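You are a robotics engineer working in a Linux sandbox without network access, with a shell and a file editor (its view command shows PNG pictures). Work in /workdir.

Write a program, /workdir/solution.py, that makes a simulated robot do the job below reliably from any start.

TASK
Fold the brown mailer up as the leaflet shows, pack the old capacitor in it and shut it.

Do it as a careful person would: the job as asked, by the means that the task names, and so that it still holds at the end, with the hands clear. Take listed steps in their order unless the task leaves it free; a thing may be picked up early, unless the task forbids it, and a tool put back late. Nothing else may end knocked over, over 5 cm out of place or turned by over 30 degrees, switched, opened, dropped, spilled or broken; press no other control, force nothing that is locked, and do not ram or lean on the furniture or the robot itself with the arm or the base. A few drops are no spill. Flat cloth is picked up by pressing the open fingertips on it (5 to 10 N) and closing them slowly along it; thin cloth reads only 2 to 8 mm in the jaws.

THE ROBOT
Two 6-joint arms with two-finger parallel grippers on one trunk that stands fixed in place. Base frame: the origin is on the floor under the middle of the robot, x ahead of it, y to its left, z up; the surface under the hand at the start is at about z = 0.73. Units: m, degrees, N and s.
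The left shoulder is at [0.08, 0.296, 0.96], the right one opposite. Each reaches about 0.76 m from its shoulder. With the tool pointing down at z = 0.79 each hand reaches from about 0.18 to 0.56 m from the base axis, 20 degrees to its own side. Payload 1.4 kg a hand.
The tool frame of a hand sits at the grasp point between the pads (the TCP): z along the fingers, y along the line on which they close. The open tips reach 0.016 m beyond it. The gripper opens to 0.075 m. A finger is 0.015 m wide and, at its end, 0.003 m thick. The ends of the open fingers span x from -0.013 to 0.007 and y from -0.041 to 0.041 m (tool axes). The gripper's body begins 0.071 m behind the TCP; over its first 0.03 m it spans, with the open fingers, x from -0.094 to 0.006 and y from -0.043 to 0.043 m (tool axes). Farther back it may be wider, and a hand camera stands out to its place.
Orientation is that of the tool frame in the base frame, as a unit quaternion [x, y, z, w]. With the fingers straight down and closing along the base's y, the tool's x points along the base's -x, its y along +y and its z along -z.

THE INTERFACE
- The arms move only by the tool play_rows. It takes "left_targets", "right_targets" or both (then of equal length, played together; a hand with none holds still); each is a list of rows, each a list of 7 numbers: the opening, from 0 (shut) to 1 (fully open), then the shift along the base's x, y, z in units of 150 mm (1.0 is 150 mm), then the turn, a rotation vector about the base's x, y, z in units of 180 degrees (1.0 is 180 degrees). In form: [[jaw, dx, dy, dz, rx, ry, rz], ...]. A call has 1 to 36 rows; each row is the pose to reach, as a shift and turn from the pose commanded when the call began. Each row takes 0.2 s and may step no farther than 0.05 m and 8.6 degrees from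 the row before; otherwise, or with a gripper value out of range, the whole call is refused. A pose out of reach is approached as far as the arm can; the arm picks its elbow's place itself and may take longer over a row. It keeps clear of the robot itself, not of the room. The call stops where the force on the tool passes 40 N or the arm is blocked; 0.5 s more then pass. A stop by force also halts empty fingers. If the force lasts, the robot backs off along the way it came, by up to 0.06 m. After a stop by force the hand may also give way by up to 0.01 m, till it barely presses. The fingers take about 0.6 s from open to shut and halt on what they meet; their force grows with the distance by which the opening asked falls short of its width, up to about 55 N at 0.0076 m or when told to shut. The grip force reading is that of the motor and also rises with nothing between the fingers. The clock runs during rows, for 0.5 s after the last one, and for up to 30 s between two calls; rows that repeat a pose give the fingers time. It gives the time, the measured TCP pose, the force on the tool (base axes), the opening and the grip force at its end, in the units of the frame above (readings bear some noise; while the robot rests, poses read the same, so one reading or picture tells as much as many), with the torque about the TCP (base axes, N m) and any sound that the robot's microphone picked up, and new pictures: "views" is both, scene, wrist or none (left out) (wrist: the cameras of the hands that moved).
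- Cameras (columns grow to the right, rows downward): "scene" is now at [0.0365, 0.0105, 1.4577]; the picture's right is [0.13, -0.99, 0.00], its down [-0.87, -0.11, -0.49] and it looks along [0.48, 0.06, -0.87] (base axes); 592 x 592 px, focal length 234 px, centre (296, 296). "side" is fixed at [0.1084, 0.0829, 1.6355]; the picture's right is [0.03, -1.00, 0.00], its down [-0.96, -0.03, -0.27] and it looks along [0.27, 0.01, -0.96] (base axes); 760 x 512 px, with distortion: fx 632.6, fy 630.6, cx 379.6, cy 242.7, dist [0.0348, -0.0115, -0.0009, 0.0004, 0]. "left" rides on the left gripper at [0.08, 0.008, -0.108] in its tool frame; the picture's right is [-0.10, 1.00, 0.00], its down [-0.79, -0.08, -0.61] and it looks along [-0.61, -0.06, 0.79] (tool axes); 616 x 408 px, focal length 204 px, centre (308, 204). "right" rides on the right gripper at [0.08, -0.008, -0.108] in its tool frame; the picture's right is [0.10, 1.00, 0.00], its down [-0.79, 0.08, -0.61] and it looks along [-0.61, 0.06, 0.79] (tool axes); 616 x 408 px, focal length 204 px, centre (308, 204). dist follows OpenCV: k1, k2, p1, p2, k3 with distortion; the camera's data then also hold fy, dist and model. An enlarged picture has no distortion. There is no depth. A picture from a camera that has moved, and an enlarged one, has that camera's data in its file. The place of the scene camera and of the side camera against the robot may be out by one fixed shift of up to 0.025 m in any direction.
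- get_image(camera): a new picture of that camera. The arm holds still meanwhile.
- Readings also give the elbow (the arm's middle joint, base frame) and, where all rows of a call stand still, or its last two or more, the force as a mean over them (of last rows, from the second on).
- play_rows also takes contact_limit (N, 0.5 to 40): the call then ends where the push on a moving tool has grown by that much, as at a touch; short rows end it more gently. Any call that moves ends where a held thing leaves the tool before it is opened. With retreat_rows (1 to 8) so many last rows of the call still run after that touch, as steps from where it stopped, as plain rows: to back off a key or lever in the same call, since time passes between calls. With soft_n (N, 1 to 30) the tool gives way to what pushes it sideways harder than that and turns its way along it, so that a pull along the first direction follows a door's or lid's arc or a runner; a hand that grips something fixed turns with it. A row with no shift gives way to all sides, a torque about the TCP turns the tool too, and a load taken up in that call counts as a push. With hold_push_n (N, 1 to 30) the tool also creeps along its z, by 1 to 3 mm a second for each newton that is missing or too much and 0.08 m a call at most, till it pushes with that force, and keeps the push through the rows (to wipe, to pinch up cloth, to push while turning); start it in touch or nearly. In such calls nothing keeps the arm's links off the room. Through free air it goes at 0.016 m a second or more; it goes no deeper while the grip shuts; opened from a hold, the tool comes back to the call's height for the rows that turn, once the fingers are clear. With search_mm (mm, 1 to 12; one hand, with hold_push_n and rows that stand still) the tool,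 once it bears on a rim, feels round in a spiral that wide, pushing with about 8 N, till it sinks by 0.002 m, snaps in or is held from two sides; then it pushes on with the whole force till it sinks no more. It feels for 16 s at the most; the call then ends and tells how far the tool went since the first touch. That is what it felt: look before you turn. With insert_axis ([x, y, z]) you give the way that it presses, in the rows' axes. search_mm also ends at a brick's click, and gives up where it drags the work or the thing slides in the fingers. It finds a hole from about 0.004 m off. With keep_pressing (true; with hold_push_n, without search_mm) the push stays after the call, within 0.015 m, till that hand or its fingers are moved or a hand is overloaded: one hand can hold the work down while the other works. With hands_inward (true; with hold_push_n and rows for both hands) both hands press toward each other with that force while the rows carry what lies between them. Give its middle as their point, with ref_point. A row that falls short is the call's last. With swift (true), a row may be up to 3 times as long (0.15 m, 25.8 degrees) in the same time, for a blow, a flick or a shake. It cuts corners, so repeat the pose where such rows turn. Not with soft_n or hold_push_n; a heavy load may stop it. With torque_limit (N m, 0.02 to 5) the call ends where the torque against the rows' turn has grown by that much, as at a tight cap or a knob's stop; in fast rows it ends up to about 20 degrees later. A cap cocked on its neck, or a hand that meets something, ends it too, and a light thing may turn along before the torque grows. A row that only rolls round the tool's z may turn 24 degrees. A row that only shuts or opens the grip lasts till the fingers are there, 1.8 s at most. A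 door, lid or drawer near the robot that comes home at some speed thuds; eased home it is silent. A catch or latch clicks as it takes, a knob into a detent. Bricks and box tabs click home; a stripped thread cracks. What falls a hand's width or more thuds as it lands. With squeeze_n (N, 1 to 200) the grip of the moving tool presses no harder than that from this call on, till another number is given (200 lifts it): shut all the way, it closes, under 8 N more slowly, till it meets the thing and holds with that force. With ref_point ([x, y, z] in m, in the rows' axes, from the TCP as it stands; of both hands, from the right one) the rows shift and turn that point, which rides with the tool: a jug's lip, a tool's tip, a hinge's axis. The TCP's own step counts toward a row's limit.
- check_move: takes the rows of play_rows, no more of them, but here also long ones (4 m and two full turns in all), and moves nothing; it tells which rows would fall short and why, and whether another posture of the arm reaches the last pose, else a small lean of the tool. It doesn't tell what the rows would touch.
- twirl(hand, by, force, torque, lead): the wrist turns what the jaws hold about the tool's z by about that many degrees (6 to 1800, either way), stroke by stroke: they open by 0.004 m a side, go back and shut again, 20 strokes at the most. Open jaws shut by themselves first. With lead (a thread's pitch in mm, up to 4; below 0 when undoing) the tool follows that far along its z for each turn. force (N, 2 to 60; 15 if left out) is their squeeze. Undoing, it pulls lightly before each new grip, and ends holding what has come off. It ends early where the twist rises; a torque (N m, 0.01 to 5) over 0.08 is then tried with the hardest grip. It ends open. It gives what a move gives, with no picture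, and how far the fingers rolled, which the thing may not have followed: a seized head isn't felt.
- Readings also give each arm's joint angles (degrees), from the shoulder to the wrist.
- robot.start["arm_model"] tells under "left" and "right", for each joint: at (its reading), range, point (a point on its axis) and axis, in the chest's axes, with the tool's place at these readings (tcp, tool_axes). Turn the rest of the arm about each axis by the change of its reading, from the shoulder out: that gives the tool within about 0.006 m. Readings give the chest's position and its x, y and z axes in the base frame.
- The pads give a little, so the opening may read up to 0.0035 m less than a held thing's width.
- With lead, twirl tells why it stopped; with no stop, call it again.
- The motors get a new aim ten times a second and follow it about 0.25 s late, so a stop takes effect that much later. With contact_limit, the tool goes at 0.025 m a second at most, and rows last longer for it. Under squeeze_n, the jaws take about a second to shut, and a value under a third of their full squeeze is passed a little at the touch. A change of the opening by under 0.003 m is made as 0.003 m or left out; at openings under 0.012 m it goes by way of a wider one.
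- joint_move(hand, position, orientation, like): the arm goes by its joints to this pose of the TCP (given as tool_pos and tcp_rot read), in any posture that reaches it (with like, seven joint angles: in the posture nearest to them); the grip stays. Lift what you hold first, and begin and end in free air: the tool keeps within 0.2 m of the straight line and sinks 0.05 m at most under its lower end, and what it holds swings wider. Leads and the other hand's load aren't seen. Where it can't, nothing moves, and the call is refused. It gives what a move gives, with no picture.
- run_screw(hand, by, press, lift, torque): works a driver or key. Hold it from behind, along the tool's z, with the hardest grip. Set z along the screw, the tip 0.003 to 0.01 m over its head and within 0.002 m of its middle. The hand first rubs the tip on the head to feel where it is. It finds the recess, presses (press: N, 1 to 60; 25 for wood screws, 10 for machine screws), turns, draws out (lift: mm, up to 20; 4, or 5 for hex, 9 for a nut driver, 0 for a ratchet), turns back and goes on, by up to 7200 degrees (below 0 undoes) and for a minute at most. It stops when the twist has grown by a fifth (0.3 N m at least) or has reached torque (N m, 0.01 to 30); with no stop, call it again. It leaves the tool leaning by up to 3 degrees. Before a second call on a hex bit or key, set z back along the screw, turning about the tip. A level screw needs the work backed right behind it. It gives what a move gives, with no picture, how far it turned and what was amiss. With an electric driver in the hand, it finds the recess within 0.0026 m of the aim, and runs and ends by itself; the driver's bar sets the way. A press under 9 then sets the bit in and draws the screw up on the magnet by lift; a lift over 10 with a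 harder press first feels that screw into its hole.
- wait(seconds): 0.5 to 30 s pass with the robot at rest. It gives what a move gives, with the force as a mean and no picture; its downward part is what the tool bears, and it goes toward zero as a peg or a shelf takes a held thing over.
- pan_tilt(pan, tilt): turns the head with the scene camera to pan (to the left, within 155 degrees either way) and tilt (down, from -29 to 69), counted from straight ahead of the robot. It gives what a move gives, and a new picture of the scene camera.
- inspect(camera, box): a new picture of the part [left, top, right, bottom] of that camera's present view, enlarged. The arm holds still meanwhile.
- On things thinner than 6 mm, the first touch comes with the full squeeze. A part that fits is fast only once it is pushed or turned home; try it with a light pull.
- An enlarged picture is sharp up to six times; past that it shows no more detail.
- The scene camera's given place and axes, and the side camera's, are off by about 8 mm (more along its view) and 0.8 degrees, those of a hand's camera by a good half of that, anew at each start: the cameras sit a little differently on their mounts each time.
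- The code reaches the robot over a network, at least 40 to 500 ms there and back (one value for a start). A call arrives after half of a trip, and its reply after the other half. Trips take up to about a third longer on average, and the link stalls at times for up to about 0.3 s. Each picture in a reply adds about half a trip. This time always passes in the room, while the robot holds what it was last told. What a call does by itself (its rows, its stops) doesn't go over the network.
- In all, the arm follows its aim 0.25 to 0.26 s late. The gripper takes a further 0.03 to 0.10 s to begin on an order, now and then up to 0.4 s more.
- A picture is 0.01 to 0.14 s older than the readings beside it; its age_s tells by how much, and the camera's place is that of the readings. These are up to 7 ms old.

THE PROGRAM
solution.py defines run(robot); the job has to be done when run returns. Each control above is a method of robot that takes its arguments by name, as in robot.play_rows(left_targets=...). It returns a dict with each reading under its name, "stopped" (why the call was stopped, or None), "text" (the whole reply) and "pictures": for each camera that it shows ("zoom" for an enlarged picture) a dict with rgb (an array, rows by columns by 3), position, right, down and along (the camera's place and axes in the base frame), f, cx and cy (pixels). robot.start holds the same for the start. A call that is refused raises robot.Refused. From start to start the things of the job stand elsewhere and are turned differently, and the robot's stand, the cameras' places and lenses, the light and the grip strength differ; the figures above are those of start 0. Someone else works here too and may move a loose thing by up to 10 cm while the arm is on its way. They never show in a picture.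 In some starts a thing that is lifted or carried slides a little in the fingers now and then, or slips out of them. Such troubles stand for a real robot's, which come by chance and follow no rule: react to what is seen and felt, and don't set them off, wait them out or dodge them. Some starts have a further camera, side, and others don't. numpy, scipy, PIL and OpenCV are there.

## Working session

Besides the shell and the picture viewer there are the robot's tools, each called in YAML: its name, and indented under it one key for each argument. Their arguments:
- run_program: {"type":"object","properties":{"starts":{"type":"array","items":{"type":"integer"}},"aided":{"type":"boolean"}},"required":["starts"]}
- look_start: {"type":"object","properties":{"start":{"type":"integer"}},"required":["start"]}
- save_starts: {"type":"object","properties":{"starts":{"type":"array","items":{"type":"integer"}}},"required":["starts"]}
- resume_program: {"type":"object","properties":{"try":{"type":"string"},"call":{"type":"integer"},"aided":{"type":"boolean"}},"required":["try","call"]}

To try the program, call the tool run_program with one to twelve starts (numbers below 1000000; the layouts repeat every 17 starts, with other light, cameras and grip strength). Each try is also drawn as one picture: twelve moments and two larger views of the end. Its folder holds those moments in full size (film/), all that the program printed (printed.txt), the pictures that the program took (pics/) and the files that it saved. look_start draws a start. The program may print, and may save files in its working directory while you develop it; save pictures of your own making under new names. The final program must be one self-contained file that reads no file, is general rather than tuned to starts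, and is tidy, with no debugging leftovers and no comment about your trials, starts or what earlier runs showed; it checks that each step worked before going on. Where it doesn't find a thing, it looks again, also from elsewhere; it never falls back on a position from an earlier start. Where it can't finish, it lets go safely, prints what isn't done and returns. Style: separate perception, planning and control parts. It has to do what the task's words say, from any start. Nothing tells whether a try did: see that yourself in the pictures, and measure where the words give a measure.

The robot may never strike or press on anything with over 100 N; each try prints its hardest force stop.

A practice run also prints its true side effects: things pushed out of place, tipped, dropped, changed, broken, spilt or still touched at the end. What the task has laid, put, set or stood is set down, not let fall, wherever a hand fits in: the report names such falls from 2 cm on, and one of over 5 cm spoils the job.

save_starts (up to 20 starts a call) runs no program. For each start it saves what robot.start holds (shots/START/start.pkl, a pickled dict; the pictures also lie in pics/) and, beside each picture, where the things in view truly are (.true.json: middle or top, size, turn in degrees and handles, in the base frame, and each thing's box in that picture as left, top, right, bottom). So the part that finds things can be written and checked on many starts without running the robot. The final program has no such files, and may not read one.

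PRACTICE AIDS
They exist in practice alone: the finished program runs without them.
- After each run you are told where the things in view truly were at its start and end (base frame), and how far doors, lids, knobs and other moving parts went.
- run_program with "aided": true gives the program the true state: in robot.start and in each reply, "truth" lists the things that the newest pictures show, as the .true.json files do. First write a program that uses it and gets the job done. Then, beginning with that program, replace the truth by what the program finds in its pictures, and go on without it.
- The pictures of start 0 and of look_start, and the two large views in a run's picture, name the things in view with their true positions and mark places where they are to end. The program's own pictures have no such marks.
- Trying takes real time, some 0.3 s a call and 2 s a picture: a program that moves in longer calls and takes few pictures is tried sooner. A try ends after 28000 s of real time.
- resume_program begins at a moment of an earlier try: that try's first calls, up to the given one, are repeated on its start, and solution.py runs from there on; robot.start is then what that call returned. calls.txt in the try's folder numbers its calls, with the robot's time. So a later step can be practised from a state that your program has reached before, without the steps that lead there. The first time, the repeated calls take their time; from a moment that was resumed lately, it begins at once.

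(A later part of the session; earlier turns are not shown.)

resume_program:
  try: "049_start12"
  call: 262
  aided: true

```text
start 12: the program ran to its end; ended at 735 s after 80 calls; force stops 0; side effects: none; picture: runs/053_start12/film.png
truly, at the start (base frame, m): brown mailer middle [0.408, -0.046, 0.731], turned -96.0 degrees; old capacitor middle [0.505, -0.298, 0.746], turned -76.0 degrees; brown mailer inside top [0.412, -0.046, 0.733], turned -96.0 degrees; brown mailer left front ear middle [0.343, 0.076, 0.731], turned to -0.0 degrees (shut 90.0, open 0.0); brown mailer left outer wall middle [0.421, 0.073, 0.731], turned to -0.0 degrees (shut 90.0, open 0.0); brown mailer front wall middle [0.329, -0.037, 0.731], turned to 0.0 degrees (shut 90.0, open 0.0); brown mailer left wall top middle [0.424, 0.101, 0.731], turned to 0.0 degrees (shut 90.0, open 0.0); brown mailer left inner wall middle [0.427, 0.129, 0.731], turned to 0.0 degrees (shut 90.0, open 0.0); brown mailer left back ear middle [0.498, 0.059, 0.731], turned to 0.0 degrees (shut 90.0, open 0.0); brown mailer right inner wall middle [0.389, -0.221, 0.731], turned to 0.0 degrees (shut 90.0, open 0.0); brown mailer right front ear middle [0.318, -0.15, 0.731], turned to -0.0 degrees (shut 90.0, open 0.0); brown mailer right wall top middle [0.392, -0.193, 0.731], turned to 0.0 degrees (shut 90.0, open 0.0); brown mailer back wall middle [0.487, -0.054, 0.731], turned to -0.0 degrees (shut 90.0, open 0.0); brown mailer right outer wall middle [0.395, -0.164, 0.731], turned to -0.0 degrees (shut 90.0, open 0.0); brown mailer right back ear middle [0.473, -0.167, 0.731], turned to 0.0 degrees (shut 90.0, open 0.0); brown mailer left lid wing middle [0.577, 0.037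, 0.731], turned to 0.0 degrees (shut 90.0, open 0.0)
truly, at the end (base frame, m): brown mailer middle [0.415, 0.014, 0.731], turned -89.0 degrees; old capacitor middle [0.33, -0.373, 0.746], turned 0.0 degrees; brown mailer inside top [0.419, 0.014, 0.733], turned -89.0 degrees; brown mailer left inner wall middle [0.413, 0.127, 0.798], turned to 67.9 degrees (shut 90.0, open 0.0); brown mailer left wall top middle [0.412, 0.141, 0.775], turned to 6.1 degrees (shut 90.0, open 0.0); brown mailer left front ear middle [0.373, 0.105, 0.762], turned to 85.4 degrees (shut 90.0, open 0.0); brown mailer right inner wall middle [0.417, -0.154, 0.75], turned to 39.8 degrees (shut 90.0, open 0.0); brown mailer left outer wall middle [0.413, 0.123, 0.752], turned to 52.5 degrees (shut 90.0, open 0.0); brown mailer right front ear middle [0.364, -0.097, 0.758], turned to 26.1 degrees (shut 90.0, open 0.0); brown mailer left lid wing middle [0.508, 0.116, 0.828], turned to 0.0 degrees (shut 90.0, open 0.0); brown mailer right wall top middle [0.417, -0.133, 0.732], turned to 6.1 degrees (shut 90.0, open 0.0); brown mailer left back ear middle [0.455, 0.109, 0.763], turned to 81.0 degrees (shut 90.0, open 0.0); brown mailer right outer wall middle [0.417, -0.105, 0.732], turned to 0.1 degrees (shut 90.0, open 0.0); brown mailer right lid wing middle [0.511, -0.084, 0.828], turned to 1.4 degrees (shut 90.0, open 0.0); brown mailer right back ear middle [0.458, -0.078, 0.763], turned to 83.0 degrees (shut 90.0, open 0.0); brown mailer front wall middle [0.352, 0.013, 0.755], turned to 69.6 degrees (shut 90.0, open 0.0)
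truly, parts that move: brown mailer left front ear turns from 90 (shut) to 0 (open) degrees: -0 at the start, -0 to 97.6 on the way, 85.4 at the end; brown mailer left outer wall turns from 90 (shut) to 0 (open) degrees: -0 at the start, -0 to 93 on the way, 52.5 at the end; brown mailer front wall turns from 90 (shut) to 0 (open) degrees: 0 at the start, 0 to 79.7 on the way, 69.6 at the end; brown mailer left wall top turns from 90 (shut) to 0 (open) degrees: 0 at the start, -1.8 to 18.2 on the way, 6.1 at the end; brown mailer left inner wall turns from 90 (shut) to 0 (open) degrees: 0 at the start, 0 to 117.2 on the way, 67.9 at the end; brown mailer left back ear turns from 90 (shut) to 0 (open) degrees: 0 at the start, 0 to 97 on the way, 81 at the end; brown mailer right inner wall turns from 90 (shut) to 0 (open) degrees: 0 at the start, 0 to 40 on the way, 39.8 at the end; brown mailer right front ear turns from 90 (shut) to 0 (open) degrees: -0 at the start, -0 to 91.7 on the way, 26.1 at the end
162,-11,23 e -1,-3,-1 F -1,1,-2 w 40 |  @605
 raise push p 83,-5,84 e -2,3,1 F 1,1,-2 |  @611
raise done |  @616
   check {'in': '38,109,12,181', 'push': '43,107,17,113', 'roll': '36,85,4,63', 'squeeze': '37,84,5,66', 'turn': '31,86,5,14', 'press': '9,99,4,9', 'out': '46,100,5,8'} hold 3
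 roll in p 136,-9,72 e 0,1,0 F -1,1,-2 w 30 |  @623
 roll push p 67,-9,64 e 0,1,-5 F 1,-1,2 w 30 |  @627
   3 p 86,-29,29 e 21,-19,-24 F -1,1,-1 w 56 |  @629
 roll roll p 82,-16,26 e 10,-6,-6 F 0,1,-1 w 25 | rfe=74 @631
 roll squeeze p 90,-15,27 e 6,-5,-5 F 1,1,-1 w 3 | rfe=92 @633
   3 p 120,-20,29 e 36,-10,-11 F 0,0,1 w 50 | rfe=42 @634
   6 p 125,-22,38 e 40,-12,-3 F 0,0,1 w 50 | rfe=44 @638
 roll turn p 124,-19,41 e 40,-9,0 F 0,0,0 w 50 |  @639
   3 p 130,-1,23 e 45,-35,-31 F 1,-1,-9 w 49 | fw=55 rfe=0 @641
 roll press p 132,-1,24 e 47,-35,-29 F 2,-3,-18 w 48 |  @643
roll done | bw=65 fw=69 rfe=26 @660
   check {'in': '36,72,19,215', 'pinch': '37,67,2,208', 'push': '28,90,2,65', 'out': '36,136,2,120'} hold 11
 raise in p -178,-11,26 e 1,-3,-2 F 0,0,0 w 75 |  @675
 raise pinch p -168,-11,20 e -2,-3,-2 F 2,1,-3 w 43 | liw=26 lwt=2 @677
 raise push p -85,-6,87 e 1,2,3 F 3,0,-4 w 2 | lbe=95 lfe=96 liw=10 low=93 lwt=-2 @683
raise done | lbe=81 lfe=85 liw=22 low=49 lwt=0 @688
   check {'in': '35,108,6,192', 'push': '39,122,10,117', 'roll': '38,85,5,63', 'squeeze': '39,84,5,66', 'turn': '33,86,5,14', 'press': '10,99,4,9', 'out': '46,100,5,8'} hold 11
 roll in p -147,-6,77 e 1,4,4 F 2,1,-3 w 30 |  @695
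 roll push p -72,-13,81 e 0,-3,-3 F 1,0,0 w 30 | lbe=95 lfe=96 liw=36 low=92 lwt=7 @700
   3 p -58,-13,66 e 3,-3,-1 F 1,1,-5 w 55 | lbe=97 lfe=98 liw=66 lwt=14 @702
   6 p -62,-10,41 e 2,0,1 F -2,0,-3 w 36 | lbe=89 lfe=89 liw=116 low=90 lwt=9 @704
 roll roll p -63,-11,40 e 9,-1,8 F -2,2,-4 w 30 | lbe=91 lfe=92 liw=117 @705
 roll squeeze p -66,-9,40 e 18,1,8 F -2,2,-4 w 28 | low=91 lwt=14 @707
   3 p -70,-6,48 e 14,4,8 F -6,0,-1 w 51 | lbe=89 lfe=89 liw=115 low=90 lwt=11 @708
   6 p -74,-10,48 e 11,0,7 F -6,2,-1 w 50 |  @712
  NOTE ['the left forearm leant on something, up to 5 N']
 roll turn p -75,-6,51 e 10,4,10 F -6,1,-1 w 50 |  @713
  NOTE ['the left forearm leant on something, up to 15 N']
   3 p -57,42,59 e 29,7,5 F -7,-4,-7 w 50 | lwt=13 @715
  NOTE ['the left forearm leant on something, up to 13 N']
 roll press p -51,34,43 e 34,0,-10 F -7,-5,-12 w 49 | lwt=18 @717
  NOTE ['the left forearm leant on something, up to 7 N']
roll done | lbe=81 lfe=85 liw=68 low=52 lwt=6 @734
```

```bash
cd /workdir && ls -la dev tmp | head -100 && wc -l dev/*.py
```

```text
dev:
total 136
drwxr-xr-x 2 agent agent  4096 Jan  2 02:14 .
drwxr-xr-x 8 agent agent  4096 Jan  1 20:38 ..
-rw-r--r-- 1 agent agent  1175 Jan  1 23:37 acts.py
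-rw-r--r-- 1 agent agent  3195 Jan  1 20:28 base.py
-rw-r--r-- 1 agent agent  7251 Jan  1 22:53 box.py
-rw-r--r-- 1 agent agent 12956 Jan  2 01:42 core.py
-rw-r--r-- 1 agent agent  6893 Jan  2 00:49 crease.py
-rw-r--r-- 1 agent agent  1527 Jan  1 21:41 curl0.py
-rw-r--r-- 1 agent agent  1635 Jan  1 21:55 curl1.py
-rw-r--r-- 1 agent agent   240 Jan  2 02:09 e1.py
-rw-r--r-- 1 agent agent  1049 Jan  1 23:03 e2.py
-rw-r--r-- 1 agent agent   942 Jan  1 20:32 e3.py
-rw-r--r-- 1 agent agent   856 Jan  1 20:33 e4.py
-rw-r--r-- 1 agent agent   783 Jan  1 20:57 e5.py
-rw-r--r-- 1 agent agent   895 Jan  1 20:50 e6.py
-rw-r--r-- 1 agent agent  1569 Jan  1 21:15 e7.py
-rw-r--r-- 1 agent agent  1059 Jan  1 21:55 e8.py
-rw-r--r-- 1 agent agent  1755 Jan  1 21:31 e9.py
-rw-r--r-- 1 agent agent  3272 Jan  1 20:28 flat.py
-rw-r--r-- 1 agent agent  1811 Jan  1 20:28 kin.py
-rw-r--r-- 1 agent agent  6184 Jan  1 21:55 mot.py
-rw-r--r-- 1 agent agent 10521 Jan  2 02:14 ops.py
-rw-r--r-- 1 agent agent  6620 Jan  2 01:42 plan.py
-rw-r--r-- 1 agent agent  1884 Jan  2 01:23 push.py
-rw-r--r-- 1 agent agent   870 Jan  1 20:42 setup12.py

tmp:
total 2648
drwxr-xr-x 2 agent agent    4096 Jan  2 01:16 .
drwxr-xr-x 8 agent agent    4096 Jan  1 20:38 ..
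-rw-r--r-- 1 agent agent  880399 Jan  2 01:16 a.png
-rw-r--r-- 1 agent agent 1686055 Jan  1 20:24 b.png
-rw-r--r-- 1 agent agent   38755 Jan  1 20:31 cal.pkl
-rw-r--r-- 1 agent agent     623 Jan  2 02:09 chk.py
-rw-r--r-- 1 agent agent    2104 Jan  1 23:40 dry.py
-rw-r--r-- 1 agent agent    1523 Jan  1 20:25 geo.py
-rw-r--r-- 1 agent agent     429 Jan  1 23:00 l1
-rw-r--r-- 1 agent agent     442 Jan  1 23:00 l2
-rw-r--r-- 1 agent agent     438 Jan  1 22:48 lead.py
-rw-r--r-- 1 agent agent     840 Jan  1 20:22 mont.py
-rw-r--r-- 1 agent agent    1311 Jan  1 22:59 o1.py
-rw-r--r-- 1 agent agent    1551 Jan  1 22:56 o2.py
-rw-r--r-- 1 agent agent    3141 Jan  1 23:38 o3.py
-rw-r--r-- 1 agent agent    1932 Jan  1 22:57 opt.py
-rw-r--r-- 1 agent agent    1679 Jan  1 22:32 p1.py
-rw-r--r-- 1 agent agent     781 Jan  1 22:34 p2.py
-rw-r--r-- 1 agent agent     687 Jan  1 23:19 p3.py
-rw-r--r-- 1 agent agent     387 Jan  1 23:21 p4.py
-rw-r--r-- 1 agent agent    1081 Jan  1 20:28 t1.py
-rw-r--r-- 1 agent agent    1363 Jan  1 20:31 t2.py
-rw-r--r-- 1 agent agent    1681 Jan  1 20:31 t3.py
-rw-r--r-- 1 agent agent     680 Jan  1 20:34 t4.py
-rw-r--r-- 1 agent agent    1083 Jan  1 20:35 t5.py
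-rw-r--r-- 1 agent agent     404 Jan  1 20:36 t6.py
-rw-r--r-- 1 agent agent     663 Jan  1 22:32 t7.py
-rw-r--r-- 1 agent agent     404 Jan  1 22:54 t8.py
   13 dev/acts.py
   63 dev/base.py
   96 dev/box.py
  210 dev/core.py
   97 dev/crease.py
   27 dev/curl0.py
   28 dev/curl1.py
    5 dev/e1.py
   17 dev/e2.py
   22 dev/e3.py
   19 dev/e4.py
   13 dev/e5.py
   15 dev/e6.py
   29 dev/e7.py
   18 dev/e8.py
   32 dev/e9.py
   52 dev/flat.py
   38 dev/kin.py
  108 dev/mot.py
  126 dev/ops.py
   88 dev/plan.py
   28 dev/push.py
   15 dev/setup12.py
 1159 total
```

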